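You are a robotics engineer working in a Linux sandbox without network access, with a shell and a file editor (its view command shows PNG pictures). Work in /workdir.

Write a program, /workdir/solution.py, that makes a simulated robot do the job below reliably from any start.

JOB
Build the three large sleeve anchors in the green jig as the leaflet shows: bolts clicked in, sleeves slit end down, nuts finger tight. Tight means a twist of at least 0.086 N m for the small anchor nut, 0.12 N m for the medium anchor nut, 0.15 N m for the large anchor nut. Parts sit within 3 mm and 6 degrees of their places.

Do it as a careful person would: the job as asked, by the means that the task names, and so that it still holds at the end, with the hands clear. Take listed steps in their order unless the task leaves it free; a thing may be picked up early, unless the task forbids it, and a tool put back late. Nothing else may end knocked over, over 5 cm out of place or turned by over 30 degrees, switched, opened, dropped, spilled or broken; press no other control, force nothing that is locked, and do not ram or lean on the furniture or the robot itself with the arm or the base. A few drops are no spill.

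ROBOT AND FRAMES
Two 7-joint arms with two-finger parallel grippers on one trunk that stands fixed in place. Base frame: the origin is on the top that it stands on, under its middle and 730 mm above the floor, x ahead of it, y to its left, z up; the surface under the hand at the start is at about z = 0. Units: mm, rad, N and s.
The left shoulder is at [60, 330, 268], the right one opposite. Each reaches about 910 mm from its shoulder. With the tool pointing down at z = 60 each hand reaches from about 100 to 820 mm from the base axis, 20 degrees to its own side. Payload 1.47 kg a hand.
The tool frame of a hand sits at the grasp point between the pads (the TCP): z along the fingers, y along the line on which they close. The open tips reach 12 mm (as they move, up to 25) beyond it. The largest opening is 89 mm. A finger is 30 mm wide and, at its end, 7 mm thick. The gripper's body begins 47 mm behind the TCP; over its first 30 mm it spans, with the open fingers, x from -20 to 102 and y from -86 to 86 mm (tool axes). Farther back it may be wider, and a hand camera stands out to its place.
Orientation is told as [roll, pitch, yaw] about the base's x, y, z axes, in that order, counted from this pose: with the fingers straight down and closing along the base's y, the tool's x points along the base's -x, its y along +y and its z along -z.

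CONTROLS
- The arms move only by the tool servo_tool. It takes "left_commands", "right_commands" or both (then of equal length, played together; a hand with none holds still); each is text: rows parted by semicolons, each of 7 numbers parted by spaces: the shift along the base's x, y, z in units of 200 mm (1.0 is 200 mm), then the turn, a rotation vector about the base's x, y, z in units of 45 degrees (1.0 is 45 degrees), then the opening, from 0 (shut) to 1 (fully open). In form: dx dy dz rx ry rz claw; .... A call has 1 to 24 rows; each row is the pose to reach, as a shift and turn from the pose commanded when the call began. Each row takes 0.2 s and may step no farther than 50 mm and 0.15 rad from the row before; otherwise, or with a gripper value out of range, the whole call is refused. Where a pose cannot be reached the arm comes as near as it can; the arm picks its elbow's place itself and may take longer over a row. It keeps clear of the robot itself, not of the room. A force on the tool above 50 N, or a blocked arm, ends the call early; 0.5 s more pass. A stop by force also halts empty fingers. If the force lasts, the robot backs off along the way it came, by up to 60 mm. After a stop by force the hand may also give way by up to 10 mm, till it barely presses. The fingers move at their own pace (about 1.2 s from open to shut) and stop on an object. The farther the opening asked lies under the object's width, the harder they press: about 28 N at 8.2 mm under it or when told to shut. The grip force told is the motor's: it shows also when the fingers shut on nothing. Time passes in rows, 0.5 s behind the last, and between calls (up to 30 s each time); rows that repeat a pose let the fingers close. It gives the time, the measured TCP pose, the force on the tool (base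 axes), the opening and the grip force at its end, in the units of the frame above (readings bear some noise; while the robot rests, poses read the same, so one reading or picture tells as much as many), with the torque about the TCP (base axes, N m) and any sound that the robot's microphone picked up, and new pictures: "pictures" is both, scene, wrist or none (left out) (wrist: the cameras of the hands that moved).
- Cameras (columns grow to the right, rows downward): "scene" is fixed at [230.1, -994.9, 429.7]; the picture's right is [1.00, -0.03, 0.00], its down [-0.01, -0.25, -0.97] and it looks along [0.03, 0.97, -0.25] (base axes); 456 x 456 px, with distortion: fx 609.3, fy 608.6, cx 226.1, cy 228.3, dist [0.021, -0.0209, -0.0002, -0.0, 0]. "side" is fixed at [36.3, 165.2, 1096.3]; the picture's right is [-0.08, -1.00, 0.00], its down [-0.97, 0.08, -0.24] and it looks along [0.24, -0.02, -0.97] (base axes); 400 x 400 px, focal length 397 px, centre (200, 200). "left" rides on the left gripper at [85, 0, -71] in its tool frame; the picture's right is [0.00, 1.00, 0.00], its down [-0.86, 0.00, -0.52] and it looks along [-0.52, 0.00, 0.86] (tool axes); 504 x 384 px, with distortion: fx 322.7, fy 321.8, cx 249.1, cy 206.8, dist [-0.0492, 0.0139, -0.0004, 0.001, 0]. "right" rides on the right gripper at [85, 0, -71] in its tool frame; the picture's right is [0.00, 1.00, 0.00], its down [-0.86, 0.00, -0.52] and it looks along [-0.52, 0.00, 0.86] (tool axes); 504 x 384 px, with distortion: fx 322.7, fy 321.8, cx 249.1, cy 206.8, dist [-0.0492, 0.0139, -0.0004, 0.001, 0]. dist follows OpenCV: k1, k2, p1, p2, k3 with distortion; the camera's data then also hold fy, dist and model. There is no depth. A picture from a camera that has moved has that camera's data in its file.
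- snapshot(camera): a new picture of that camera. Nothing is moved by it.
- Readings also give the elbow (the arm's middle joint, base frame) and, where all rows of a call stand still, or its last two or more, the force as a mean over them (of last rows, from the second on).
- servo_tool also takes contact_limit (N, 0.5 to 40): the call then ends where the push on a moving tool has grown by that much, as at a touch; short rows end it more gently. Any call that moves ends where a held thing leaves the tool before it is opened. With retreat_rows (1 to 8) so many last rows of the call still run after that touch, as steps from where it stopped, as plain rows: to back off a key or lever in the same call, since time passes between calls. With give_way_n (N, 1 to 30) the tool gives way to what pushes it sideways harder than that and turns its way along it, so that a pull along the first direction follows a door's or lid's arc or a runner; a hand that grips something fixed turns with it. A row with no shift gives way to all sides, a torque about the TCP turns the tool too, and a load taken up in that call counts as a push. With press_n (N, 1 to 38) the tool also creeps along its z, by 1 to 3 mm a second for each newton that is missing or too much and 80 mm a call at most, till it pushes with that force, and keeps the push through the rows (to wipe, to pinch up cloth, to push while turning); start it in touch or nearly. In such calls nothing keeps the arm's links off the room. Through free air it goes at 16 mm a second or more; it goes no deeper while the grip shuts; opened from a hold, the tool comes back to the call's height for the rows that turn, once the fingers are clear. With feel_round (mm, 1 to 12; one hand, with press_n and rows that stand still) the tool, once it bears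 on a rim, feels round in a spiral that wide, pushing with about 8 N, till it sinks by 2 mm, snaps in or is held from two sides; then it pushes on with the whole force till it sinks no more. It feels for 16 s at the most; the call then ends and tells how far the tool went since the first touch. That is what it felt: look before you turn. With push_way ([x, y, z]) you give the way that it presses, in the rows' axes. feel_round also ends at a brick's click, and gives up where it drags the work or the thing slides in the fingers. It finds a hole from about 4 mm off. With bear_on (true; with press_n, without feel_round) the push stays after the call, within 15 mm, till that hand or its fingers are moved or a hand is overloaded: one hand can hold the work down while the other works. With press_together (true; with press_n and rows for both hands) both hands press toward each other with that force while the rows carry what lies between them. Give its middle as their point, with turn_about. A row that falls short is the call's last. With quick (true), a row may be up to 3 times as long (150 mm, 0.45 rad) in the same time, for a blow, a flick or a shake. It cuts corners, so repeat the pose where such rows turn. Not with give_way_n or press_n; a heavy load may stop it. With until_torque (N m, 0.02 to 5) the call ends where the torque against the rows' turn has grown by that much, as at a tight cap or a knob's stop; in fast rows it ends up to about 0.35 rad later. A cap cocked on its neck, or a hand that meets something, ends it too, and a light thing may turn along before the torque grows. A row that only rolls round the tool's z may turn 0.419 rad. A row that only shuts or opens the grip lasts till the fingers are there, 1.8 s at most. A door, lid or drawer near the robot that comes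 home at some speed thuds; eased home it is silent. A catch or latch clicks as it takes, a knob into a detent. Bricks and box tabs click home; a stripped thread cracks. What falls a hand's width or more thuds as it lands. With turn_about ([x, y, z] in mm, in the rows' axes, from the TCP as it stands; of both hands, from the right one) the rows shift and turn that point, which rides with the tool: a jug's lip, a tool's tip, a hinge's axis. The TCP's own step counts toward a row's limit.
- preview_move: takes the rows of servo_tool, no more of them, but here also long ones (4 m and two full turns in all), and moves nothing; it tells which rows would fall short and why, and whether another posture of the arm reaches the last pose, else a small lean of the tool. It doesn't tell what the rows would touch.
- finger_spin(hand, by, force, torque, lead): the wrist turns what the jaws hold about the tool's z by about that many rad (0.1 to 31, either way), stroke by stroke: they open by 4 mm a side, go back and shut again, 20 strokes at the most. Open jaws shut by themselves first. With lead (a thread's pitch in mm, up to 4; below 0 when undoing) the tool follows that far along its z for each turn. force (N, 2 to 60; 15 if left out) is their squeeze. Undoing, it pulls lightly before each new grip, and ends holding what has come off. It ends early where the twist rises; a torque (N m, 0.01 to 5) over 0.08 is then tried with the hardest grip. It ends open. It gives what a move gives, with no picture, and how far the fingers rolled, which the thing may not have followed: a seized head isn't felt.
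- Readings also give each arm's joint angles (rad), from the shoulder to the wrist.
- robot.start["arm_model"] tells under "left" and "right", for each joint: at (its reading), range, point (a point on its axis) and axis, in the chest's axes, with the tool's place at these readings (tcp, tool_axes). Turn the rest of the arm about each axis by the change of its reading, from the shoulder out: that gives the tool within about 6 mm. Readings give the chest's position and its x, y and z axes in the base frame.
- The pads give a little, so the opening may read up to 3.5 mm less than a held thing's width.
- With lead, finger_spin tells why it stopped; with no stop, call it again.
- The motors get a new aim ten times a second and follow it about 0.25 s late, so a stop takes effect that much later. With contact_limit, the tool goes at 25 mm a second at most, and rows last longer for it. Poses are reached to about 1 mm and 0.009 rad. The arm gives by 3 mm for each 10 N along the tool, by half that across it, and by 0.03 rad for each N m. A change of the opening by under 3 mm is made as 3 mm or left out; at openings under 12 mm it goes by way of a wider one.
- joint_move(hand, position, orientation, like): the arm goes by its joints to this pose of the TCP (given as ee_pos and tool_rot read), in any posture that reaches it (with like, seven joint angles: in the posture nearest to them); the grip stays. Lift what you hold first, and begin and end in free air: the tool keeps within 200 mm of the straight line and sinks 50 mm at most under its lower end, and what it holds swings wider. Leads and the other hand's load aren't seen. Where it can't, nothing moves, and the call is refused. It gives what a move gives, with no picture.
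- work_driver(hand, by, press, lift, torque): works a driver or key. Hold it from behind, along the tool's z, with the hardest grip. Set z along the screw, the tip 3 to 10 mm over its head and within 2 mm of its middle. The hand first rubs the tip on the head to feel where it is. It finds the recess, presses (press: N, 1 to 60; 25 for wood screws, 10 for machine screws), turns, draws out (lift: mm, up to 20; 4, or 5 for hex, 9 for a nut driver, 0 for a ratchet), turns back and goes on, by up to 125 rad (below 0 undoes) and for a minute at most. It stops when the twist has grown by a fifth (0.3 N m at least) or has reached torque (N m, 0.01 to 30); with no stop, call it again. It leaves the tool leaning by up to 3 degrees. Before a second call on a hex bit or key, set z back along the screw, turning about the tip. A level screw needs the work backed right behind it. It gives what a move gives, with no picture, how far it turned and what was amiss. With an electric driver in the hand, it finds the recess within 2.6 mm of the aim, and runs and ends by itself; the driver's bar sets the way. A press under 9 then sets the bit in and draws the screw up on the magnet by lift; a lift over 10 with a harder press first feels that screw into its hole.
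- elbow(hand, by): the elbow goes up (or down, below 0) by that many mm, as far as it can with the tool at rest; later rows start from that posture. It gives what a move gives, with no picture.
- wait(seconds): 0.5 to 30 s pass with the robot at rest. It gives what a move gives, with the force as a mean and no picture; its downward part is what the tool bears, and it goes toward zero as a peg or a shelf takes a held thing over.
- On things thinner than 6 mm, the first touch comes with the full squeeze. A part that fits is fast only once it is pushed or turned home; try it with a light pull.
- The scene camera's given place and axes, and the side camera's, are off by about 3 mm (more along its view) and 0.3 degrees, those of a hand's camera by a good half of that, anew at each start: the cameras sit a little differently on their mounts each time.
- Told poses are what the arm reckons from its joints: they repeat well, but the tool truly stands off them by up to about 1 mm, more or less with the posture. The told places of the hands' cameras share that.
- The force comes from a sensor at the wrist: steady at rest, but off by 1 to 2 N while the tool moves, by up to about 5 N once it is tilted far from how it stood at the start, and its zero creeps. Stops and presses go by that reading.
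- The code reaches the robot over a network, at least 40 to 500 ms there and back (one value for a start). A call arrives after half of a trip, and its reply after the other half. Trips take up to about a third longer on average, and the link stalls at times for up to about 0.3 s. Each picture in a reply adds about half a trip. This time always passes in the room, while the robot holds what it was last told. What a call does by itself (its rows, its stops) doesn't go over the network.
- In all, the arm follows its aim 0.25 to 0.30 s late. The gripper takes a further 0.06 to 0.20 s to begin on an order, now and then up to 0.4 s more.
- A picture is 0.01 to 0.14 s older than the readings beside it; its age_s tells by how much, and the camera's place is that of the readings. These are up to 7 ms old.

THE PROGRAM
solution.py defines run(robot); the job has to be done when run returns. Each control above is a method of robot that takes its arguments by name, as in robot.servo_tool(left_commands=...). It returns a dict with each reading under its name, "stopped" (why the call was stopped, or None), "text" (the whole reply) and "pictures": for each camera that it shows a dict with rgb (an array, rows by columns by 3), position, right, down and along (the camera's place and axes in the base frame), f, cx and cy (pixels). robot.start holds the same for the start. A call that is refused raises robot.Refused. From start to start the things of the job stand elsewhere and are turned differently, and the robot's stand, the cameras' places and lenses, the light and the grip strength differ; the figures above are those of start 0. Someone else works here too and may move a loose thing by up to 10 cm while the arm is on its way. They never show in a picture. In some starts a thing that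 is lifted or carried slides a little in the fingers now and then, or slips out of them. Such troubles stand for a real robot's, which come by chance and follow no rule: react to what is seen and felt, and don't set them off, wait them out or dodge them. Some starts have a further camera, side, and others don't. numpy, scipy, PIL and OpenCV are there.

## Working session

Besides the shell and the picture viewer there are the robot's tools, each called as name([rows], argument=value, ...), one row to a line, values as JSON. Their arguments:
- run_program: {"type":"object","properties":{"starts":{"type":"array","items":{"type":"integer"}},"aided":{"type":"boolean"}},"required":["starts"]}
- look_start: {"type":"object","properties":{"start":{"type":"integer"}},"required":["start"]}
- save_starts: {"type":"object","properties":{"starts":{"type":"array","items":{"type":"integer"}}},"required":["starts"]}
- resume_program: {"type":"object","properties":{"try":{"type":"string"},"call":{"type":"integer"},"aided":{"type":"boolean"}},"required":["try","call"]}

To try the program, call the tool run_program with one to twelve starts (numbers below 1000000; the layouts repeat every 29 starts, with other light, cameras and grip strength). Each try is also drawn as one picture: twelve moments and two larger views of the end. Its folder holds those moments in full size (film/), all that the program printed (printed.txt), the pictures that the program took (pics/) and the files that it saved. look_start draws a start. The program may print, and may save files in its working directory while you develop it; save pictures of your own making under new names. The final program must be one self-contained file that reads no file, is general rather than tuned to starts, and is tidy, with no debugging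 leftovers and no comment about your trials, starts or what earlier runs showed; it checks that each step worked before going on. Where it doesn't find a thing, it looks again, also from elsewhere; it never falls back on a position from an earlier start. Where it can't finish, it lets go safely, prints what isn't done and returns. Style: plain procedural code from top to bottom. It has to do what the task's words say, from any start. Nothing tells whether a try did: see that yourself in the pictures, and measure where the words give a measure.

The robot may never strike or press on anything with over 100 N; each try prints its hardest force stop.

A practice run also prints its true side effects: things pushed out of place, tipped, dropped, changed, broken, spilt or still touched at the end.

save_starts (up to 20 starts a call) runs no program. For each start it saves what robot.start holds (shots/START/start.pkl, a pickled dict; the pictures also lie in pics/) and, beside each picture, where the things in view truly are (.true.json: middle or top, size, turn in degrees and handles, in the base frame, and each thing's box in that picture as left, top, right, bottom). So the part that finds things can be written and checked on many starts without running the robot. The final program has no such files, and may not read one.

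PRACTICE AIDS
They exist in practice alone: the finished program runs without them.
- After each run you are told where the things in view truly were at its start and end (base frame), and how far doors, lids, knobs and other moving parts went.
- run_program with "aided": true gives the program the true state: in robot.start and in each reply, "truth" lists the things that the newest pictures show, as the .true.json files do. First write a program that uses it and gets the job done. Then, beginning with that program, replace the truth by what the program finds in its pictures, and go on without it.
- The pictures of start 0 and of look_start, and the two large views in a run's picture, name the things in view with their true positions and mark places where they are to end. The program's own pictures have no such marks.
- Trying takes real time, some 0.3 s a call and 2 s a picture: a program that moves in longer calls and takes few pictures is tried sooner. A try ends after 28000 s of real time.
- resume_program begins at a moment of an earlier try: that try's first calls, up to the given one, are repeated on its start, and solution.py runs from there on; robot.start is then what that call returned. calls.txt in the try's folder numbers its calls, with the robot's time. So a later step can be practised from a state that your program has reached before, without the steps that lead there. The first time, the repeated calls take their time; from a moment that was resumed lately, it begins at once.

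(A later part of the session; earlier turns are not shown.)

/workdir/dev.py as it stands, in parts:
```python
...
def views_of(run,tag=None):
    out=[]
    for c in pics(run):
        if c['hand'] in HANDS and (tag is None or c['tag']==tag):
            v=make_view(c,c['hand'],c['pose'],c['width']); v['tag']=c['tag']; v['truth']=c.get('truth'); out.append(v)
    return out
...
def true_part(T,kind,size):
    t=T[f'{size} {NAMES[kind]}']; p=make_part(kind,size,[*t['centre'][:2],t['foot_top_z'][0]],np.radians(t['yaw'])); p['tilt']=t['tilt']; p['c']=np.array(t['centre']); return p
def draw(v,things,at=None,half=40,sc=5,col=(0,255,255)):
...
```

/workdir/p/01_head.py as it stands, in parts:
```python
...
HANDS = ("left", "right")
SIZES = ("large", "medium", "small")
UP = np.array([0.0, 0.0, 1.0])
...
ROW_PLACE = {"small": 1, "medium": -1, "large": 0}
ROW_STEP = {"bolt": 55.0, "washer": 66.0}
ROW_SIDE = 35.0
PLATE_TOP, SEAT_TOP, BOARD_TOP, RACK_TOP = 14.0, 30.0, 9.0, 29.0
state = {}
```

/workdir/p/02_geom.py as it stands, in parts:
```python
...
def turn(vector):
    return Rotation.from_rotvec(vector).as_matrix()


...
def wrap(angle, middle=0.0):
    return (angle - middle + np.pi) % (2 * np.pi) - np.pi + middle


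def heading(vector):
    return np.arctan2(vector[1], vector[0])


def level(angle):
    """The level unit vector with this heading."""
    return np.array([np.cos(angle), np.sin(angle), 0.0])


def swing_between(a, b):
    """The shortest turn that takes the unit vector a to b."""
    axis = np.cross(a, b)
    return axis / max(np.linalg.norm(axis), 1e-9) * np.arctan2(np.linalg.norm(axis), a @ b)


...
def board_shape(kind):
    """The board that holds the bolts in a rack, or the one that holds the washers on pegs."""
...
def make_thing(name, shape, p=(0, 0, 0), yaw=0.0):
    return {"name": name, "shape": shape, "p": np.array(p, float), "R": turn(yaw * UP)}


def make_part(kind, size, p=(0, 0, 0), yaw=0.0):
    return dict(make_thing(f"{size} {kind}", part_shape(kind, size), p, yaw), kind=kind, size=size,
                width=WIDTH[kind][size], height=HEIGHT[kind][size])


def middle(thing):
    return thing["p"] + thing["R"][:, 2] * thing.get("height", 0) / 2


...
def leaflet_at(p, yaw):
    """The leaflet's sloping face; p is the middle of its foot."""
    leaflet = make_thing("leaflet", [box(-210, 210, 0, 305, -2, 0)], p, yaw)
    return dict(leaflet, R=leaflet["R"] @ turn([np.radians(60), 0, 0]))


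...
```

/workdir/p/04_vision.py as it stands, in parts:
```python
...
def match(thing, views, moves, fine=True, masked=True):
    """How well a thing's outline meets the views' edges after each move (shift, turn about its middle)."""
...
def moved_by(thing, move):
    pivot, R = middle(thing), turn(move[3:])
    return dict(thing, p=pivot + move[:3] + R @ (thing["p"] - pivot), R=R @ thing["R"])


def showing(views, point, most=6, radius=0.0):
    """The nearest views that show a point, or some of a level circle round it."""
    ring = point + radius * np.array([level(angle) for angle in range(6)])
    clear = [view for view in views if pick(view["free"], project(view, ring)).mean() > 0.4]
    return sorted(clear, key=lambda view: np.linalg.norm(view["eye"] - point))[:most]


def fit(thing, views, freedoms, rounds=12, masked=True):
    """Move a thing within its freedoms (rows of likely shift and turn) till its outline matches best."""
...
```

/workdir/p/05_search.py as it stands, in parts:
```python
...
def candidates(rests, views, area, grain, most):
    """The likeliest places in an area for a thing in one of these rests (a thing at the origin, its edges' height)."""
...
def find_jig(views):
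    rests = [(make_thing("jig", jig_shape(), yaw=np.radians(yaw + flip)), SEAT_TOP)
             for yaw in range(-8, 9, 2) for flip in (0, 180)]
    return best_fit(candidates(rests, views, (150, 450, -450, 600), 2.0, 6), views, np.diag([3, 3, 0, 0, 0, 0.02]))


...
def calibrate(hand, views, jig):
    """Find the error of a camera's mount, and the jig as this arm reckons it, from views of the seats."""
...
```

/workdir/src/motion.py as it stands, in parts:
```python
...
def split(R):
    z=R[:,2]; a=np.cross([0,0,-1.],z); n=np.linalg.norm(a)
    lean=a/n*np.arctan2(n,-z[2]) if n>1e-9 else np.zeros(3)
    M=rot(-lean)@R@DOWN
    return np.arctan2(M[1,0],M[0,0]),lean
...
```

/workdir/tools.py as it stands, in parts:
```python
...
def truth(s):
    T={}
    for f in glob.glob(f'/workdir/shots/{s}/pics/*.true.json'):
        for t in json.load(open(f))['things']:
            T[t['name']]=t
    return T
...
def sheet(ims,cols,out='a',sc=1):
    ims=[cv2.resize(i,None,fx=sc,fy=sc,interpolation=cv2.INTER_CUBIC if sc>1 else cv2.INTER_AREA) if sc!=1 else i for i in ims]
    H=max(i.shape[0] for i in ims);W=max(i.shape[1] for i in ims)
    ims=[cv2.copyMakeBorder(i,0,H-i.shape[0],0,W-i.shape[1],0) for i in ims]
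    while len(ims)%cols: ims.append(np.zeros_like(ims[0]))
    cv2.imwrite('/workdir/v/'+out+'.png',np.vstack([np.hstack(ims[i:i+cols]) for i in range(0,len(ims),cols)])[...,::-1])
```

run_program(starts=[2,13,15,8,20,28,12,19])

```text
start 2: the program ran to its end; ended at 95 s after 52 calls; force stops 0; side effects: none; picture: runs/013_start2/film.png
truly, at the start (base frame, mm): small slit sleeve middle [97.0, 189.0, 29.0], turned 144.0 degrees; small anchor washer middle [263.0, -444.0, 19.0], turned -94.0 degrees; medium slit sleeve middle [188.0, 282.0, 35.0], turned -31.0 degrees; medium anchor washer middle [273.0, -312.0, 19.0], turned -94.0 degrees; large slit sleeve middle [190.0, 16.0, 41.0], turned -128.0 degrees; large anchor washer middle [268.0, -378.0, 19.0], turned -94.0 degrees; small cone bolt middle [344.0, 133.0, 54.0], turned -93.0 degrees; small anchor nut middle [150.0, -535.0, 5.0], turned 98.0 degrees; medium cone bolt middle [349.0, 243.0, 62.0], turned -93.0 degrees; medium anchor nut middle [228.0, -259.0, 11.0], turned -90.0 degrees; large cone bolt middle [346.0, 188.0, 69.0], turned -93.0 degrees; large anchor nut middle [174.0, -79.0, 8.0], turned 6.0 degrees; sleeve anchor leaflet middle [518.0, 51.0, 133.0], turned -87.0 degrees; bolt and sleeve board middle [311.0, 190.0, 15.0], turned -93.0 degrees; nut and washer board middle [233.0, -375.0, 11.0], turned -94.0 degrees
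truly, at the end (base frame, mm): small slit sleeve middle [97.0, 189.0, 29.0], turned 144.0 degrees; small anchor washer middle [263.0, -444.0, 19.0], turned -94.0 degrees; medium slit sleeve middle [188.0, 282.0, 35.0], turned -31.0 degrees; medium anchor washer middle [273.0, -312.0, 19.0], turned -94.0 degrees; large slit sleeve middle [190.0, 16.0, 41.0], turned -128.0 degrees; large anchor washer middle [268.0, -378.0, 19.0], turned -94.0 degrees; small cone bolt middle [344.0, 133.0, 54.0], turned -93.0 degrees; small anchor nut middle [150.0, -535.0, 5.0], turned 98.0 degrees; medium cone bolt middle [349.0, 243.0, 62.0], turned -93.0 degrees; medium anchor nut middle [228.0, -259.0, 11.0], turned -90.0 degrees; large cone bolt middle [346.0, 188.0, 69.0], turned -93.0 degrees; large anchor nut middle [174.0, -79.0, 8.0], turned 6.0 degrees; sleeve anchor leaflet middle [518.0, 51.0, 133.0], turned -87.0 degrees; bolt and sleeve board middle [311.0, 190.0, 15.0], turned -93.0 degrees

start 13: the program ran to its end; ended at 91 s after 52 calls; force stops 0; side effects: none; picture: runs/013_start13/film.png
truly, at the start (base frame, mm): small slit sleeve middle [427.0, 174.0, 29.0], turned 65.0 degrees; small anchor washer middle [407.0, -459.0, 19.0], turned -78.0 degrees; medium slit sleeve middle [287.0, 338.0, 35.0], turned -12.0 degrees; medium anchor washer middle [380.0, -329.0, 19.0], turned -78.0 degrees; large slit sleeve middle [329.0, 195.0, 12.0], turned 77.0 degrees; large anchor washer middle [394.0, -394.0, 19.0], turned -78.0 degrees; small cone bolt middle [211.0, 80.0, 54.0], turned -105.0 degrees; small anchor nut middle [412.0, -119.0, 5.0], turned 74.0 degrees; medium cone bolt middle [240.0, 186.0, 62.0], turned -105.0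 degrees; medium anchor nut middle [428.0, -328.0, 11.0], turned -118.0 degrees; large cone bolt middle [225.0, 133.0, 69.0], turned -105.0 degrees; large anchor nut middle [169.0, -382.0, 8.0], turned -169.0 degrees; sleeve anchor leaflet middle [574.0, -78.0, 133.0], turned -89.0 degrees; nut and washer board middle [359.0, -401.0, 11.0], turned -78.0 degrees; bolt and sleeve board middle [192.0, 142.0, 15.0], turned -105.0 degrees
truly, at the end (base frame, mm): small slit sleeve middle [427.0, 174.0, 29.0], turned 65.0 degrees; small anchor washer middle [407.0, -459.0, 19.0], turned -78.0 degrees; medium slit sleeve middle [287.0, 338.0, 35.0], turned -12.0 degrees; medium anchor washer middle [380.0, -329.0, 19.0], turned -78.0 degrees; large slit sleeve middle [329.0, 195.0, 12.0], turned 77.0 degrees; large anchor washer middle [394.0, -394.0, 19.0], turned -78.0 degrees; small cone bolt middle [211.0, 80.0, 54.0], turned -105.0 degrees; small anchor nut middle [412.0, -119.0, 5.0], turned 74.0 degrees; medium cone bolt middle [240.0, 186.0, 62.0], turned -105.0 degrees; medium anchor nut middle [428.0, -328.0, 11.0], turned -118.0 degrees; large cone bolt middle [225.0, 133.0, 69.0], turned -105.0 degrees; large anchor nut middle [169.0, -382.0, 8.0], turned -169.0 degrees; bolt and sleeve board middle [192.0, 142.0, 15.0], turned -105.0 degrees; sleeve anchor leaflet middle [574.0, -78.0, 133.0], turned -89.0 degrees

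start 15: the program ran to its end; ended at 82 s after 52 calls; force stops 0; side effects: none; picture: runs/013_start15/film.png
truly, at the start (base frame, mm): small slit sleeve middle [346.0, 565.0, 29.0], turned -18.0 degrees; small anchor washer middle [323.0, -18.0, 19.0], turned -96.0 degrees; medium slit sleeve middle [88.0, 526.0, 10.0], turned -77.0 degrees; medium anchor washer middle [335.0, 113.0, 19.0], turned -96.0 degrees; large slit sleeve middle [424.0, 595.0, 41.0], turned 101.0 degrees; large anchor washer middle [329.0, 47.0, 19.0], turned -96.0 degrees; small cone bolt middle [236.0, 546.0, 54.0], turned -73.0 degrees; small anchor nut middle [349.0, 267.0, 5.0], turned -56.0 degrees; medium cone bolt middle [204.0, 651.0, 62.0], turned -73.0 degrees; medium anchor nut middle [496.0, 92.0, 6.0], turned 94.0 degrees; large cone bolt middle [220.0, 598.0, 69.0], turned -73.0 degrees; large anchor nut middle [454.0, -80.0, 8.0], turned -169.0 degrees; nut and washer board middle [294.0, 51.0, 11.0], turned -96.0 degrees; bolt and sleeve board middle [186.0, 588.0, 15.0], turned -73.0 degrees; sleeve anchor leaflet middle [570.0, 338.0, 133.0], turned -93.0 degrees
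truly, at the end (base frame, mm): small slit sleeve middle [346.0, 565.0, 29.0], turned -18.0 degrees; small anchor washer middle [323.0, -18.0, 19.0], turned -96.0 degrees; medium slit sleeve middle [88.0, 526.0, 10.0], turned -77.0 degrees; medium anchor washer middle [335.0, 113.0, 19.0], turned -96.0 degrees; large slit sleeve middle [424.0, 595.0, 41.0], turned 101.0 degrees; large anchor washer middle [329.0, 47.0, 19.0], turned -96.0 degrees; small cone bolt middle [236.0, 546.0, 54.0], turned -73.0 degrees; small anchor nut middle [349.0, 267.0, 5.0], turned -56.0 degrees; medium cone bolt middle [204.0, 651.0, 62.0], turned -73.0 degrees; medium anchor nut middle [496.0, 92.0, 6.0], turned 94.0 degrees; large cone bolt middle [220.0, 598.0, 69.0], turned -73.0 degrees; large anchor nut middle [454.0, -80.0, 8.0], turned -169.0 degrees; nut and washer board middle [294.0, 51.0, 11.0], turned -96.0 degrees; sleeve anchor leaflet middle [570.0, 338.0, 133.0], turned -93.0 degrees

start 8: the program ran to its end; ended at 102 s after 52 calls; force stops 0; side effects: none; picture: runs/013_start8/film.png
truly, at the start (base frame, mm): small slit sleeve middle [473.0, 428.0, 29.0], turned -78.0 degrees; small anchor washer middle [289.0, -121.0, 19.0], turned -54.0 degrees; medium slit sleeve middle [240.0, 370.0, 10.0], turned -112.0 degrees; medium anchor washer middle [211.0, -14.0, 19.0], turned -54.0 degrees; large slit sleeve middle [213.0, 332.0, 41.0], turned 27.0 degrees; large anchor washer middle [250.0, -67.0, 19.0], turned -54.0 degrees; small cone bolt middle [262.0, 488.0, 54.0], turned -69.0 degrees; small anchor nut middle [369.0, 112.0, 5.0], turned 5.0 degrees; medium cone bolt middle [222.0, 590.0, 62.0], turned -69.0 degrees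; medium anchor nut middle [175.0, 15.0, 12.0], turned 121.0 degrees; large cone bolt middle [242.0, 539.0, 69.0], turned -69.0 degrees; large anchor nut middle [394.0, -199.0, 8.0], turned 27.0 degrees; sleeve anchor leaflet middle [555.0, 114.0, 133.0], turned -88.0 degrees; nut and washer board middle [222.0, -88.0, 11.0], turned -54.0 degrees; bolt and sleeve board middle [210.0, 526.0, 15.0], turned -69.0 degrees
truly, at the end (base frame, mm): small slit sleeve middle [473.0, 428.0, 29.0], turned -78.0 degrees; small anchor washer middle [289.0, -121.0, 19.0], turned -54.0 degrees; medium slit sleeve middle [240.0, 370.0, 10.0], turned -112.0 degrees; medium anchor washer middle [211.0, -14.0, 19.0], turned -54.0 degrees; large slit sleeve middle [213.0, 332.0, 41.0], turned 27.0 degrees; large anchor washer middle [250.0, -67.0, 19.0], turned -54.0 degrees; small cone bolt middle [262.0, 488.0, 54.0], turned -69.0 degrees; small anchor nut middle [369.0, 112.0, 5.0], turned 5.0 degrees; medium cone bolt middle [222.0, 590.0, 62.0], turned -69.0 degrees; medium anchor nut middle [175.0, 15.0, 12.0], turned 121.0 degrees; large cone bolt middle [242.0, 539.0, 69.0], turned -69.0 degrees; large anchor nut middle [394.0, -199.0, 8.0], turned 27.0 degrees; sleeve anchor leaflet middle [555.0, 114.0, 133.0], turned -88.0 degrees; nut and washer board middle [222.0, -88.0, 11.0], turned -54.0 degrees

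start 20: the program ran to its end; ended at 110 s after 58 calls; force stops 0; side effects: none; picture: runs/013_start20/film.png
truly, at the start (base frame, mm): small slit sleeve middle [406.0, 128.0, 29.0], turned -156.0 degrees; small anchor washer middle [289.0, -358.0, 19.0], turned -79.0 degrees; medium slit sleeve middle [225.0, 299.0, 44.0], turned 134.0 degrees; medium anchor washer middle [264.0, -229.0, 19.0], turned -79.0 degrees; large slit sleeve middle [196.0, 50.0, 41.0], turned 78.0 degrees; large anchor washer middle [276.0, -293.0, 19.0], turned -79.0 degrees; small cone bolt middle [319.0, 256.0, 54.0], turned -95.0 degrees; small anchor nut middle [419.0, -28.0, 5.0], turned 16.0 degrees; medium cone bolt middle [328.0, 365.0, 62.0], turned -95.0 degrees; medium anchor nut middle [148.0, -223.0, 12.0], turned 46.0 degrees; large cone bolt middle [323.0, 311.0, 69.0], turned -95.0 degrees; large anchor nut middle [99.0, 8.0, 8.0], turned -146.0 degrees; sleeve anchor leaflet middle [571.0, 48.0, 133.0], turned -98.0 degrees; nut and washer board middle [242.0, -300.0, 11.0], turned -79.0 degrees; bolt and sleeve board middle [289.0, 314.0, 15.0], turned -95.0 degrees
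truly, at the end (base frame, mm): small slit sleeve middle [406.0, 128.0, 29.0], turned -156.0 degrees; small anchor washer middle [289.0, -358.0, 19.0], turned -79.0 degrees; medium slit sleeve middle [225.0, 299.0, 44.0], turned 134.0 degrees; medium anchor washer middle [264.0, -229.0, 19.0], turned -79.0 degrees; large slit sleeve middle [196.0, 50.0, 41.0], turned 78.0 degrees; large anchor washer middle [276.0, -293.0, 19.0], turned -79.0 degrees; small cone bolt middle [319.0, 256.0, 54.0], turned -95.0 degrees; small anchor nut middle [419.0, -28.0, 5.0], turned 16.0 degrees; medium cone bolt middle [328.0, 365.0, 62.0], turned -95.0 degrees; medium anchor nut middle [148.0, -223.0, 12.0], turned 46.0 degrees; large cone bolt middle [323.0, 311.0, 69.0], turned -95.0 degrees; large anchor nut middle [99.0, 8.0, 8.0], turned -146.0 degrees; sleeve anchor leaflet middle [571.0, 48.0, 133.0], turned -98.0 degrees; bolt and sleeve board middle [289.0, 314.0, 15.0], turned -95.0 degrees; nut and washer board middle [242.0, -300.0, 11.0], turned -79.0 degrees

start 28: the program ran to its end; ended at 105 s after 58 calls; force stops 0; side effects: none; picture: runs/013_start28/film.png
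truly, at the start (base frame, mm): small slit sleeve middle [243.0, 99.0, 29.0], turned 59.0 degrees; small anchor washer middle [291.0, -405.0, 19.0], turned -89.0 degrees; medium slit sleeve middle [197.0, -15.0, 35.0], turned -54.0 degrees; medium anchor washer middle [289.0, -273.0, 19.0], turned -89.0 degrees; large slit sleeve middle [61.0, 168.0, 41.0], turned 112.0 degrees; large anchor washer middle [290.0, -339.0, 19.0], turned -89.0 degrees; small cone bolt middle [348.0, 245.0, 54.0], turned -80.0 degrees; small anchor nut middle [367.0, 27.0, 5.0], turned 121.0 degrees; medium cone bolt middle [328.0, 353.0, 62.0], turned -80.0 degrees; medium anchor nut middle [442.0, -351.0, 6.0], turned -17.0 degrees; large cone bolt middle [338.0, 299.0, 69.0], turned -80.0 degrees; large anchor nut middle [172.0, -336.0, 13.0], turned -66.0 degrees; sleeve anchor leaflet middle [517.0, -59.0, 133.0], turned -94.0 degrees; bolt and sleeve board middle [304.0, 293.0, 15.0], turned -80.0 degrees; nut and washer board middle [255.0, -339.0, 11.0], turned -89.0 degrees
truly, at the end (base frame, mm): small slit sleeve middle [243.0, 99.0, 29.0], turned 59.0 degrees; small anchor washer middle [291.0, -405.0, 19.0], turned -89.0 degrees; medium slit sleeve middle [197.0, -15.0, 35.0], turned -54.0 degrees; medium anchor washer middle [289.0, -273.0, 19.0], turned -89.0 degrees; large slit sleeve middle [61.0, 168.0, 41.0], turned 112.0 degrees; large anchor washer middle [290.0, -339.0, 19.0], turned -89.0 degrees; small cone bolt middle [348.0, 245.0, 54.0], turned -80.0 degrees; small anchor nut middle [367.0, 27.0, 5.0], turned 121.0 degrees; medium cone bolt middle [328.0, 353.0, 62.0], turned -80.0 degrees; medium anchor nut middle [442.0, -351.0, 6.0], turned -17.0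 degrees; large cone bolt middle [338.0, 299.0, 69.0], turned -80.0 degrees; large anchor nut middle [172.0, -336.0, 13.0], turned -66.0 degrees; bolt and sleeve board middle [304.0, 293.0, 15.0], turned -80.0 degrees; sleeve anchor leaflet middle [517.0, -59.0, 133.0], turned -94.0 degrees

start 12: the program ran to its end; ended at 93 s after 58 calls; force stops 0; side effects: none; picture: runs/013_start12/film.png
truly, at the start (base frame, mm): small slit sleeve middle [315.0, 196.0, 29.0], turned 112.0 degrees; small anchor washer middle [317.0, -318.0, 19.0], turned -54.0 degrees; medium slit sleeve middle [147.0, 419.0, 35.0], turned 136.0 degrees; medium anchor washer middle [240.0, -211.0, 19.0], turned -54.0 degrees; large slit sleeve middle [183.0, -78.0, 41.0], turned -161.0 degrees; large anchor washer middle [278.0, -265.0, 19.0], turned -54.0 degrees; small cone bolt middle [394.0, 282.0, 54.0], turned -89.0 degrees; small anchor nut middle [211.0, 36.0, 5.0], turned 142.0 degrees; medium cone bolt middle [392.0, 392.0, 62.0], turned -89.0 degrees; medium anchor nut middle [382.0, -63.0, 6.0], turned -8.0 degrees; large cone bolt middle [393.0, 337.0, 69.0], turned -89.0 degrees; large anchor nut middle [150.0, -220.0, 15.0], turned 176.0 degrees; bolt and sleeve board middle [358.0, 337.0, 15.0], turned -89.0 degrees; sleeve anchor leaflet middle [556.0, -38.0, 133.0], turned -77.0 degrees; nut and washer board middle [250.0, -285.0, 11.0], turned -54.0 degrees
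truly, at the end (base frame, mm): small slit sleeve middle [315.0, 196.0, 29.0], turned 112.0 degrees; small anchor washer middle [317.0, -318.0, 19.0], turned -54.0 degrees; medium slit sleeve middle [147.0, 419.0, 35.0], turned 136.0 degrees; medium anchor washer middle [240.0, -211.0, 19.0], turned -54.0 degrees; large slit sleeve middle [183.0, -78.0, 41.0], turned -161.0 degrees; large anchor washer middle [278.0, -265.0, 19.0], turned -54.0 degrees; small cone bolt middle [394.0, 282.0, 54.0], turned -89.0 degrees; small anchor nut middle [211.0, 36.0, 5.0], turned 142.0 degrees; medium cone bolt middle [392.0, 392.0, 62.0], turned -89.0 degrees; medium anchor nut middle [382.0, -63.0, 6.0], turned -8.0 degrees; large cone bolt middle [393.0, 337.0, 69.0], turned -89.0 degrees; large anchor nut middle [150.0, -220.0, 15.0], turned 176.0 degrees; sleeve anchor leaflet middle [556.0, -38.0, 133.0], turned -77.0 degrees; nut and washer board middle [250.0, -285.0, 11.0], turned -54.0 degrees; bolt and sleeve board middle [358.0, 337.0, 15.0], turned -89.0 degrees

start 19: the program ran to its end; ended at 106 s after 58 calls; force stops 0; side effects: none; picture: runs/013_start19/film.png
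truly, at the start (base frame, mm): small slit sleeve middle [217.0, 259.0, 8.0], turned -93.0 degrees; small anchor washer middle [290.0, -351.0, 19.0], turned -79.0 degrees; medium slit sleeve middle [378.0, 131.0, 35.0], turned 136.0 degrees; medium anchor washer middle [266.0, -221.0, 19.0], turned -79.0 degrees; large slit sleeve middle [144.0, -1.0, 41.0], turned 109.0 degrees; large anchor washer middle [278.0, -286.0, 19.0], turned -79.0 degrees; small cone bolt middle [358.0, 270.0, 54.0], turned -94.0 degrees; small anchor nut middle [437.0, 3.0, 5.0], turned -156.0 degrees; medium cone bolt middle [366.0, 379.0, 62.0], turned -94.0 degrees; medium anchor nut middle [376.0, -1.0, 6.0], turned -150.0 degrees; large cone bolt middle [362.0, 324.0, 69.0], turned -94.0 degrees; large anchor nut middle [390.0, -210.0, 8.0], turned 20.0 degrees; sleeve anchor leaflet middle [597.0, -6.0, 133.0], turned -85.0 degrees; bolt and sleeve board middle [327.0, 327.0, 15.0], turned -94.0 degrees; nut and washer board middle [244.0, -293.0, 11.0], turned -79.0 degrees
truly, at the end (base frame, mm): small slit sleeve middle [217.0, 259.0, 8.0], turned -93.0 degrees; small anchor washer middle [290.0, -351.0, 19.0], turned -79.0 degrees; medium slit sleeve middle [378.0, 131.0, 35.0], turned 136.0 degrees; medium anchor washer middle [266.0, -221.0, 19.0], turned -79.0 degrees; large slit sleeve middle [144.0, -1.0, 41.0], turned 109.0 degrees; large anchor washer middle [278.0, -286.0, 19.0], turned -79.0 degrees; small cone bolt middle [358.0, 270.0, 54.0], turned -94.0 degrees; small anchor nut middle [437.0, 3.0, 5.0], turned -156.0 degrees; medium cone bolt middle [366.0, 379.0, 62.0], turned -94.0 degrees; medium anchor nut middle [376.0, -1.0, 6.0], turned -150.0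 degrees; large cone bolt middle [362.0, 324.0, 69.0], turned -94.0 degrees; large anchor nut middle [390.0, -210.0, 8.0], turned 20.0 degrees; sleeve anchor leaflet middle [597.0, -6.0, 133.0], turned -85.0 degrees; bolt and sleeve board middle [327.0, 327.0, 15.0], turned -94.0 degrees; nut and washer board middle [244.0, -293.0, 11.0], turned -79.0 degrees
```

```bash
cd /workdir && for d in runs/013_*; do echo $d; grep -E "^jig|^cal|FAILED|REFUSED|leant|stopped" $d/log.txt | cut -c1-200; done
```

```text
runs/013_start12
jig [286.32, 19.61, 0.0] -0.0 0.64
cal right 10 [0.61, 1.41, -3.07, 0.06, -0.82, -1.14] [290.12, 19.75, -0.18] -0.07
cal left 14 [1.74, 1.71, 2.92, 1.64, -1.53, 0.05] [289.81, 19.53, 0.01] 0.47
runs/013_start13
jig [290.39, -82.79, 0.0] 0.0 0.67
cal right 14 [-0.51, 3.13, 1.51, -0.88, -1.15, 0.95] [290.23, -80.02, -0.01] 1.32
cal left 10 [-0.85, -0.46, -1.69, 2.36, -1.62, -0.74] [289.97, -80.75, -0.04] -3.77
runs/013_start15
jig [287.37, 321.65, 0.0] 0.0 0.98
cal right 7 [-0.37, -0.39, 0.52, -2.07, 0.88, 0.33] [289.26, 320.93, 0.05] 4.36
cal left 20 [2.24, -0.62, 1.31, 2.48, -0.9, -0.5] [289.97, 320.36, 0.1] 1.66
runs/013_start19
jig [289.81, 20.18, 0.0] 0.0 0.7
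cal right 10 [0.16, 1.71, 0.03, -1.54, -1.52, 0.18] [290.67, 20.11, -0.08] 5.58
cal left 14 [-0.46, 1.45, 0.09, 2.34, -2.2, -0.41] [290.37, 19.65, -0.06] 0.39
runs/013_start2
jig [290.24, -76.95, 0.0] 0.02 0.64
cal right 14 [-0.04, -0.58, 1.41, -3.25, -2.55, 0.05] [290.05, -79.08, 0.09] 1.78
cal left 10 [-0.39, 0.53, 0.12, -1.15, 0.46, -0.81] [290.18, -80.09, -0.02] 0.97
runs/013_start20
jig [291.33, 20.63, 0.0] 0.0 0.75
cal right 10 [0.32, 0.3, 0.11, -2.34, -1.46, 1.23] [290.19, 19.65, -0.02] -0.15
cal left 14 [-0.49, -0.15, -2.94, -1.31, 0.46, -0.86] [289.87, 19.72, -0.08] 0.58
runs/013_start28
jig [292.25, -29.97, 0.0] -0.0 0.65
cal right 14 [1.9, 1.11, 0.67, 3.44, -1.53, 0.91] [289.39, -30.48, -0.02] 1.35
cal left 10 [-0.15, 2.57, 0.55, 2.22, -0.06, 2.49] [290.04, -29.95, -0.08] 0.57
runs/013_start8
jig [289.94, 220.68, 0.0] 0.0 0.88
cal right 9 [1.9, -0.86, -1.08, -3.36, -1.84, -0.44] [290.13, 219.57, -0.0] 0.26
cal left 16 [-0.7, 1.07, -0.25, -0.77, -0.42, -1.27] [289.59, 219.73, -0.07] 0.44
```

```bash
cd /workdir/p && cat >> 05_search.py <<'EOF'
def find_leaflet(views, jig):
    rests = [(leaflet_at((0, 0, 0), np.radians(yaw)), 0.0) for yaw in range(-120, -59, 2)]
    guesses = candidates(rests, views, (350, 620, jig["p"][1] - 500, jig["p"][1] + 500), 2.0, 4)
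    fits = []
    for guess in guesses:
        along, back = guess["R"][:, 0], np.cross(UP, guess["R"][:, 0])
        slides = np.array([[*(along * u + back * v), 0, 0, 0] for u in range(-120, 121, 4) for v in range(-12, 13, 3)])
        guess = moved_by(guess, slides[match(guess, views, slides, fine=False).argmax()])
        fits.append(fit(guess, views, np.diag([3, 3, 0, 0, 0, 0.02])))
    return max(fits, key=lambda thing: thing["score"], default=None)


def find_board(kind, views, area):
    board = make_thing(f"{kind} board", board_shape(kind))
    rests = [(dict(board, R=turn(np.radians(yaw) * UP)), BOARD_TOP) for yaw in range(0, 180, 3)]
    guesses = candidates(rests, views, area, 2.0, 4)
    guesses += [dict(guess, R=turn(np.pi * UP) @ guess["R"]) for guess in guesses]
    return [fit(guess, showing(views, guess["p"], 6, 60), np.diag([2, 2, 0, 0, 0, 0.02])) for guess in guesses]


def with_axis(part, axis, centre, spin=0.0):
    """The part with its axis along this direction and its middle at this point."""
    return dict(part, R=turn(swing_between(UP, axis)) @ turn(spin * UP), p=np.array(centre, float) - axis * part["height"] / 2)


def resting_ways(part, odd):
    """How a part may rest, each with the height of its clearest edges: upright, or else lying or propped on an edge."""
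    width, height = part["width"], part["height"]
    spins = np.radians([0, 15, 30, 45]) if part["kind"] == "nut" else [0.0]
    if not odd:
        return [[(with_axis(part, UP, (0, 0, z + height / 2), spin), z + height) for spin in spins] for z in (0, BOARD_TOP)]
    if part["kind"] in ("nut", "washer"):
        z = height / 2 + 0.22 * width
        axes = [turn(0.45 * level(angle)) @ UP for angle in np.arange(8) * np.pi / 4]
        return [[(with_axis(part, axis, (0, 0, z), spin), z + height / 2) for axis in axes for spin in spins[::2]]]
    return [[(with_axis(part, level(angle), (0, 0, z + width / 2)), z + width / 2) for angle in np.radians(range(0, 180, 8))]
            for z in (0, 12)]


def refit(part, views, shift=2.0, tilt=0.15, most=6):
    """Fit a part in all its freedoms; one that all but stands on the bench or a board is set upright on it."""
    views = showing(views, middle(part), most, part["width"] / 2)
    spin = [0, 0, 0, *part["R"][:, 2] * 0.2 * (part["kind"] == "nut")]
    tilts = [[0, 0, 0, *part["R"][:, k] * tilt * min(1, 30 / part["height"])] for k in (0, 1)]
    return fit(part, views, [*np.diag([shift, shift, shift, 0, 0, 0]), spin, *tilts], 16)


def stored_part(kind, size, board):
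    """Where a bolt or washer is kept on its board."""
    place = (ROW_PLACE[size] * ROW_STEP[kind], ROW_SIDE, BOARD_TOP if kind == "bolt" else 17.0)
    return make_part(kind, size, board["p"] + board["R"] @ place)


EOF
cd .. && cat > t6.py <<'EOF'
from dev import *
def load(run):
    state.update(mount={h:np.zeros(6) for h in HANDS},jig={},things={},top_views={})
    V=views_of(run); jig=find_jig([v for v in V if v['tag']=='high'])
    V=[v for v in V if v['tag'] in('cal','survey')]
    for h in HANDS: calibrate(h,[v for v in V if v['hand']==h],jig)
    return V,jig
if __name__=='__main__':
  for run in sys.argv[1:]:
    s=int(run.split('start')[1])%29; T=truth(s); V,jig=load(run); J=jig['p'][1]; area=(0,600,J-560,J+560)
    t=time.time(); L=find_leaflet(V,jig); tl=T['sleeve anchor leaflet']; y=np.radians(tl['yaw'])
    print(s,'leaflet',np.round((L['p']-[*tl['centre'][:2],0])@turn(y*UP),1),round(np.degrees(heading(L['R'][:,0]))-tl['yaw'],1),round(L['score'],2),round(time.time()-t,1))
    for kind,n in (('bolt','bolt and sleeve board'),('washer','nut and washer board')):
        t=time.time(); B=sorted(find_board(kind,V,area),key=lambda b:-b['score']); tb=T[n]
        print('  ',kind,[(np.round(b['p'][:2]-tb['centre'][:2]).tolist(),round(np.degrees(wrap(heading(b['R'][:,0])-np.radians(tb['yaw'])))),round(float(b['score']),2)) for b in B[:5]],round(time.time()-t,1))
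EOF
python3 t6.py runs/013_start{2,13,15,8} & python3 t6.py runs/013_start{20,28,12,19} > /tmp/o2; wait; cat /tmp/o2
```

```text
2 leaflet [  0.5 -94.    0. ] 0.3 0.92 2.2
   bolt [([-0.0, -0.0], 1, 0.63), ([-0.0, -0.0], 1, 0.63), ([1.0, -1.0], -179, 0.4), ([1.0, -1.0], -179, 0.4), ([-78.0, -575.0], 178, 0.33)] 3.0
   washer [([1.0, -0.0], -1, 0.97), ([1.0, -0.0], -1, 0.97), ([1.0, 0.0], 180, 0.44), ([1.0, 0.0], 180, 0.44), ([77.0, 560.0], -177, 0.42)] 2.1
13 leaflet [  4.1 -93.    0. ] 0.0 1.01 2.2
   bolt [([0.0, 0.0], 0, 0.67), ([0.0, 0.0], -1, 0.67), ([0.0, -0.0], 180, 0.43), ([166.0, -534.0], 27, 0.38), ([3.0, -1.0], 179, 0.37)] 3.9
   washer [([0.0, -1.0], 0, 1.03), ([0.0, -1.0], 0, 1.03), ([1.0, -1.0], 180, 0.64), ([1.0, -1.0], 180, 0.64), ([-164.0, 552.0], -28, 0.52)] 2.8
15 leaflet [  1.2 -93.1   0. ] -0.3 0.97 2.5
   bolt [([-0.0, -0.0], 0, 0.67), ([-0.0, -0.0], 0, 0.67), ([109.0, -526.0], 158, 0.38), ([1.0, 1.0], -179, 0.36), ([6.0, 2.0], 179, 0.35)] 4.4
   washer [([1.0, 1.0], 0, 1.1), ([1.0, 1.0], 0, 1.1), ([1.0, 1.0], -179, 0.48), ([1.0, 1.0], -179, 0.48), ([-109.0, 541.0], 23, 0.38)] 2.9
8 leaflet [  3.4 -93.7   0. ] -0.5 1.07 2.5
   bolt [([-0.0, -1.0], 0, 0.67), ([-0.0, -1.0], 0, 0.67), ([0.0, -0.0], -180, 0.39), ([0.0, 0.0], -179, 0.39), ([6.0, -607.0], -165, 0.37)] 3.9
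   washer [([-0.0, -0.0], 0, 0.94), ([0.0, -0.0], 0, 0.94), ([-0.0, -1.0], 180, 0.55), ([-0.0, -1.0], 180, 0.55), ([-9.0, 608.0], -15, 0.39)] 2.6
20 leaflet [  3.2 -93.5   0. ] 0.3 1.01 2.2
   bolt [([-1.0, -1.0], 0, 0.66), ([-1.0, -1.0], 0, 0.66), ([-0.0, -1.0], 180, 0.4), ([-0.0, -1.0], -180, 0.4), ([-45.0, -624.0], -164, 0.36)] 3.4
   washer [([0.0, -1.0], 0, 1.02), ([0.0, -1.0], 0, 1.02), ([0.0, -1.0], 180, 0.55), ([0.0, -1.0], 180, 0.55), ([44.0, 607.0], 163, 0.42)] 2.2
28 leaflet [ -4.7 -93.9   0. ] -0.1 0.95 2.3
   bolt [([-0.0, -0.0], 0, 0.61), ([-0.0, -0.0], 1, 0.61), ([0.0, 0.0], -179, 0.39), ([4.0, 1.0], 179, 0.32), ([-49.0, -642.0], 171, 0.31)] 3.5
   washer [([-0.0, -1.0], 0, 1.05), ([-0.0, -1.0], 0, 1.05), ([-1.0, -1.0], -180, 0.48), ([-1.0, -0.0], -180, 0.48), ([47.0, 636.0], -172, 0.44)] 2.3
12 leaflet [ -0.2 -94.7   0. ] 0.3 0.99 2.4
   bolt [([-1.0, -1.0], 1, 0.61), ([-1.0, -2.0], 0, 0.61), ([1.0, -1.0], -180, 0.39), ([1.0, -1.0], -179, 0.39), ([-102.0, -631.0], -146, 0.36)] 3.5
   washer [([0.0, -1.0], -1, 0.94), ([0.0, -1.0], -1, 0.94), ([0.0, -1.0], 179, 0.51), ([0.0, -1.0], 179, 0.51), ([105.0, 616.0], 144, 0.39)] 2.4
19 leaflet [  6.  -92.3   0. ] -0.1 1.0 2.4
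   bolt [([-1.0, -1.0], 0, 0.62), ([-0.0, -1.0], 0, 0.62), ([1.0, -1.0], -180, 0.39), ([1.0, -1.0], -180, 0.39), ([-80.0, -631.0], -165, 0.33)] 3.1
   washer [([1.0, -1.0], -1, 0.97), ([1.0, -1.0], -1, 0.96), ([1.0, -0.0], 180, 0.51), ([1.0, -0.0], 180, 0.5), ([82.0, 615.0], 166, 0.36)] 2.2
```

```bash
cd /workdir && cat > t7.py <<'EOF'
from t6 import *
import dev
for run in sys.argv[1:]:
    s=int(run.split('start')[1])%29; T=truth(s); V,jig=load(run); J=jig['p'][1]; area=(0,600,J-560,J+560)
    B={k:max(find_board(k,V,area),key=lambda b:b['score']) for k in ('bolt','washer')}
    print(s); t=time.time()
    for kind in ('bolt','washer','sleeve','nut'):
        for size in SIZES:
            tp=true_part(T,kind,size); part=make_part(kind,size)
            G=[]
            if kind in B: G=[dict(stored_part(kind,size,B[kind]),hidden_below=25 if kind=='bolt' else -9)]
            for odd in (0,1):
                for rests in resting_ways(part,odd): G+=candidates(rests,V,area,1.5,4)
            F=[refit(g,V) for g in G]
            good=[(f,g) for f,g in zip(F,G) if np.linalg.norm(middle(f)-tp['c'])<6]; bad=[f for f in F if np.linalg.norm(middle(f)-tp['c'])>=6]
            b=max(bad,key=lambda f:f['score'])
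            near=min(T.values(),key=lambda o:np.linalg.norm(middle(b)-o['centre'])); d=np.linalg.norm(middle(b)-near['centre'])
            txt='   %-14s'%part['name']
            if good:
                f,g=max(good,key=lambda f:f[0]['score']); txt+=' %.2f (pre %.2f) err %s tilt %.0f/%d'%(f['score'],g.get('score',0),np.round(middle(f)-tp['c'],1),np.degrees(np.arccos(f['R'][2,2])),tp['tilt'])
            else: txt+=' MISSED tilt %d'%tp['tilt']
            print(txt,' | false %.2f'%b['score'],near['name'] if d<30 else np.round(middle(b)-[0,J,0]))
    print('  time',round(time.time()-t))
EOF
python3 t7.py runs/013_start{2,13,8} > /tmp/o1 & python3 t7.py runs/013_start{20,15,19} > /tmp/o2; wait; cat /tmp/o1 /tmp/o2
```

```text
2
   large bolt     0.62 (pre 0.00) err [ 0.6 -2.   1.5] tilt 1/0  | false 0.45 [249. 211.   5.]
   medium bolt    0.74 (pre 0.00) err [-0.3 -0.9 -0.4] tilt 2/0  | false 0.54 [ 290. -378.    4.]
   small bolt     0.60 (pre 0.00) err [ 0.1 -1.3 -0.3] tilt 2/0  | false 0.55 [429. 318.  19.]
   large washer   1.03 (pre 0.00) err [ 0.7  0.5 -0.4] tilt 1/0  | false 0.89 [290.  83.  21.]
   medium washer  1.04 (pre 0.00) err [ 0.8  0.5 -0.5] tilt 1/0  | false 0.69 large anchor nut
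   small washer   0.95 (pre 0.00) err [0.8 0.3 0.2] tilt 5/0  | false 0.76 small anchor nut
   large sleeve   0.89 (pre 1.00) err [-0.1  0.2 -0.7] tilt 0/0  | false 0.55 small anchor washer
   medium sleeve  0.91 (pre 1.13) err [-0.4 -0.2 -0.3] tilt 0/0  | false 0.69 large slit sleeve
   small sleeve   0.98 (pre 1.06) err [0.4 0.4 0.3] tilt 0/0  | false 0.77 medium slit sleeve
   large nut      0.95 (pre 0.88) err [-0.2  0.4 -0.2] tilt 2/0  | false 0.71 [290.  81.  22.]
   medium nut     0.75 (pre 0.63) err [-1.1  0.7 -2.8] tilt 12/26  | false 0.70 large anchor washer
   small nut      0.81 (pre 0.75) err [ 0.1  0.1 -1.8] tilt 4/0  | false 0.83 medium anchor washer
  time 49
13
   large bolt     0.62 (pre 0.00) err [ 1.3 -0.4  1.2] tilt 1/0  | false 0.44 [ 315. -400.   11.]
   medium bolt    0.74 (pre 0.00) err [ 0.3 -0.5 -2. ] tilt 2/0  | false 0.46 large slit sleeve
   small bolt     0.61 (pre 0.00) err [ 0.  -0.2 -0.4] tilt 3/0  | false 0.48 large slit sleeve
   large washer   0.99 (pre 0.00) err [-0.1  0.1  0. ] tilt 4/0  | false 0.83 [290.  88.  20.]
   medium washer  0.93 (pre 0.00) err [ 0.2 -0.7  1.2] tilt 3/0  | false 0.81 large anchor nut
   small washer   0.88 (pre 0.00) err [0.3 0.3 0.5] tilt 8/0  | false 0.69 small anchor nut
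   large sleeve   0.74 (pre 0.56) err [ 2.1  4.1 -1.4] tilt 94/90  | false 0.61 large slit sleeve
   medium sleeve  0.74 (pre 1.06) err [ 1.2  0.8 -1.2] tilt 1/0  | false 0.66 [ 287. -263.    6.]
   small sleeve   0.97 (pre 1.08) err [ 0.9 -0.8 -0.3] tilt 0/0  | false 0.66 medium slit sleeve
   large nut      0.86 (pre 0.73) err [-0.5 -0.7 -1.2] tilt 1/0  | false 0.69 [290.  86.  22.]
   medium nut     MISSED tilt 24  | false 0.65 [290.  88.  21.]
   small nut      0.77 (pre 0.59) err [-0.6 -0.9 -0.5] tilt 7/0  | false 0.59 large anchor washer
  time 47
8
   large bolt     0.67 (pre 0.00) err [ 0.6 -0.3 -1.5] tilt 1/0  | false 0.46 [175. 229.   4.]
   medium bolt    0.65 (pre 0.00) err [-0.1  0.1 -0.5] tilt 1/0  | false 0.53 [ 317. -334.    4.]
   small bolt     0.63 (pre 0.00) err [-0.1 -3.   2.4] tilt 3/0  | false 0.51 [ 322. -340.    5.]
   large washer   0.94 (pre 0.00) err [-0.1 -1.  -0.2] tilt 1/0  | false 0.87 [290.  85.  20.]
   medium washer  0.92 (pre 0.00) err [ 0.  -0.7 -0.2] tilt 3/0  | false 0.69 large anchor nut
   small washer   1.13 (pre 0.00) err [-0.4 -0.2  0.2] tilt 3/0  | false 0.74 small anchor nut
   large sleeve   0.84 (pre 0.89) err [-0.7  0.  -0.8] tilt 0/0  | false 0.50 small anchor washer
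   medium sleeve  0.58 (pre 0.42) err [ 0.5 -1.1  1.5] tilt 89/90  | false 0.62 large slit sleeve
   small sleeve   0.99 (pre 1.04) err [ 0.1  0.2 -0.7] tilt 0/0  | false 0.57 small anchor washer
   large nut      0.87 (pre 0.86) err [-0.3 -0.8 -1.2] tilt 2/0  | false 0.72 [290.  84.  23.]
   medium nut     MISSED tilt 35  | false 0.64 small anchor washer
   small nut      0.85 (pre 0.89) err [ 0.4 -1.  -0.8] tilt 5/0  | false 0.73 small anchor washer
  time 47
20
   large bolt     0.67 (pre 0.00) err [ 1.5 -5.6 -1.2] tilt 5/0  | false 0.44 [287. 233.  11.]
   medium bolt    0.56 (pre 0.00) err [ 0.2 -2.5 -1.4] tilt 3/0  | false 0.51 [322. 202.   4.]
   small bolt     0.61 (pre 0.00) err [ 0.6 -3.4  1. ] tilt 5/0  | false 0.49 [277. 244.  18.]
   large washer   1.11 (pre 0.00) err [ 0.6 -0.7 -0. ] tilt 5/0  | false 0.92 [290.  85.  21.]
   medium washer  0.94 (pre 0.00) err [ 0.3 -0.1  0.4] tilt 0/0  | false 0.71 large anchor washer
   small washer   1.05 (pre 0.00) err [ 0.1 -1.   0.8] tilt 5/0  | false 0.73 small anchor nut
   large sleeve   0.91 (pre 0.94) err [-0.6  0.2 -0.6] tilt 0/0  | false 0.47 [ 200. -264.   21.]
   medium sleeve  0.84 (pre 1.02) err [ 0.2 -0.6 -0.7] tilt 0/0  | false 0.57 large slit sleeve
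   small sleeve   0.94 (pre 1.08) err [-0.1 -0.7 -0.7] tilt 1/0  | false 0.60 [221. 232.   4.]
   large nut      0.90 (pre 0.78) err [ 0.6 -0.6 -0.4] tilt 1/0  | false 0.71 [290.  83.  22.]
   medium nut     MISSED tilt 28  | false 0.67 large anchor washer
   small nut      0.85 (pre 0.96) err [ 0.  -0.1 -0.9] tilt 2/0  | false 0.71 medium anchor washer
  time 46
15
   large bolt     0.69 (pre 0.00) err [-0.1  0.  -0.1] tilt 1/0  | false 0.40 [146. 192.   4.]
   medium bolt    0.68 (pre 0.00) err [-1.2 -0.4 -0.4] tilt 2/0  | false 0.53 [ 349. -352.    4.]
   small bolt     0.53 (pre 0.00) err [-0.3 -2.  -1.3] tilt 3/0  | false 0.51 [ 350. -360.    3.]
   large washer   1.20 (pre 0.62) err [ 0.7  1.5 -0.8] tilt 2/0  | false 0.76 [290.  -1.  15.]
   medium washer  1.23 (pre 0.00) err [ 1.   1.2 -0.9] tilt 2/0  | false 0.72 large anchor nut
   small washer   1.04 (pre 0.00) err [-0.2  0.9 -0.1] tilt 1/0  | false 0.77 small anchor nut
   large sleeve   0.90 (pre 0.88) err [-0.7  0.8  0.8] tilt 0/0  | false 0.58 [ 265. -203.    7.]
   medium sleeve  0.58 (pre 0.54) err [ 2.4 -4.   3. ] tilt 92/90  | false 0.87 large slit sleeve
   small sleeve   0.89 (pre 0.83) err [0.1 0.2 1.2] tilt 0/0  | false 0.55 small anchor washer
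   large nut      0.87 (pre 0.87) err [ 0.1  1.9 -0.8] tilt 1/0  | false 0.66 medium anchor washer
   medium nut     0.90 (pre 0.83) err [ 1.3  0.8 -1.2] tilt 2/0  | false 0.66 medium anchor washer
   small nut      0.96 (pre 0.92) err [-0.2  1.   0. ] tilt 2/0  | false 0.69 small anchor washer
  time 52
19
   large bolt     0.64 (pre 0.00) err [ 0.5 -0.  -0. ] tilt 2/0  | false 0.51 small slit sleeve
   medium bolt    0.66 (pre 0.00) err [ 0.4  0.  -1.1] tilt 2/0  | false 0.56 small slit sleeve
   small bolt     0.68 (pre 0.00) err [ 0.5  0.9 -0.5] tilt 4/0  | false 0.69 small slit sleeve
   large washer   1.04 (pre 0.00) err [ 1.3 -0.8 -2.5] tilt 6/0  | false 0.84 [290.  86.  20.]
   medium washer  0.78 (pre 0.00) err [ 1.9 -1.6 -1.1] tilt 7/0  | false 0.79 medium anchor nut
   small washer   1.02 (pre 0.63) err [ 1.5 -0.7 -2.4] tilt 2/0  | false 0.80 large anchor washer
   large sleeve   0.92 (pre 0.85) err [ 0.  -0.2 -1.1] tilt 0/0  | false 0.58 small slit sleeve
   medium sleeve  0.92 (pre 1.03) err [ 0.2  0.2 -0.9] tilt 1/0  | false 0.73 small slit sleeve
   small sleeve   0.55 (pre 0.55) err [-1.1  1.6 -3.9] tilt 92/90  | false 0.82 medium slit sleeve
   large nut      0.79 (pre 0.81) err [ 0.3 -0.  -0.9] tilt 3/0  | false 0.73 [290.  84.  21.]
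   medium nut     0.86 (pre 0.91) err [0.3 0.1 0.4] tilt 4/0  | false 0.72 large anchor washer
   small nut      0.80 (pre 0.85) err [ 0.2  0.7 -0.1] tilt 2/0  | false 0.76 medium anchor washer
  time 45
```

```bash
cd /workdir && cat > t8.py <<'EOF'
from t6 import *
ims=[]
for s,kind,size in ((8,'sleeve','medium'),(15,'sleeve','medium'),(19,'sleeve','small'),(13,'sleeve','large'),(8,'nut','medium'),(13,'nut','medium')):
    T=truth(s); V,jig=load(f'runs/013_start{s}'); tp=true_part(T,kind,size); vs=showing(V,tp['c'],6)
    print(s,T[f'{size} {NAMES[kind]}'])
    ims+=[draw(v,[],tp['c'],45 if kind=='sleeve' else 22,3 if kind=='sleeve' else 270/44) for v in (vs+vs)[:6]]
sheet(ims,6)
EOF
python3 t8.py
```

```text
8 {'name': 'medium slit sleeve', 'centre': [240.0, 370.0, 10.0], 'size': [20.0, 20.0, 70.0], 'yaw': -112.0, 'tilt': 90, 'foot_top_z': [-3.0, 22.0], 'box': [-5, 200, 13, 245]}
15 {'name': 'medium slit sleeve', 'centre': [88.0, 526.0, 10.0], 'size': [20.0, 20.0, 70.0], 'yaw': -77.0, 'tilt': 90, 'foot_top_z': [-4.0, 24.0], 'box': [48, 88, 95, 151]}
19 {'name': 'small slit sleeve', 'centre': [217.0, 259.0, 8.0], 'size': [16.0, 16.0, 58.0], 'yaw': -93.0, 'tilt': 90, 'foot_top_z': [-2.0, 18.0]}
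13 {'name': 'large slit sleeve', 'centre': [329.0, 195.0, 12.0], 'size': [25.0, 25.0, 82.0], 'yaw': 77.0, 'tilt': 90, 'foot_top_z': [-6.0, 30.0], 'box': [353, -1, 410, 88]}
8 {'name': 'medium anchor nut', 'centre': [175.0, 15.0, 12.0], 'size': [24.0, 28.0, 13.0], 'yaw': 121.0, 'tilt': 35, 'foot_top_z': [0.0, 25.0]}
13 {'name': 'medium anchor nut', 'centre': [428.0, -328.0, 11.0], 'size': [24.0, 28.0, 13.0], 'yaw': -118.0, 'tilt': 24, 'foot_top_z': [-2.0, 24.0]}
```

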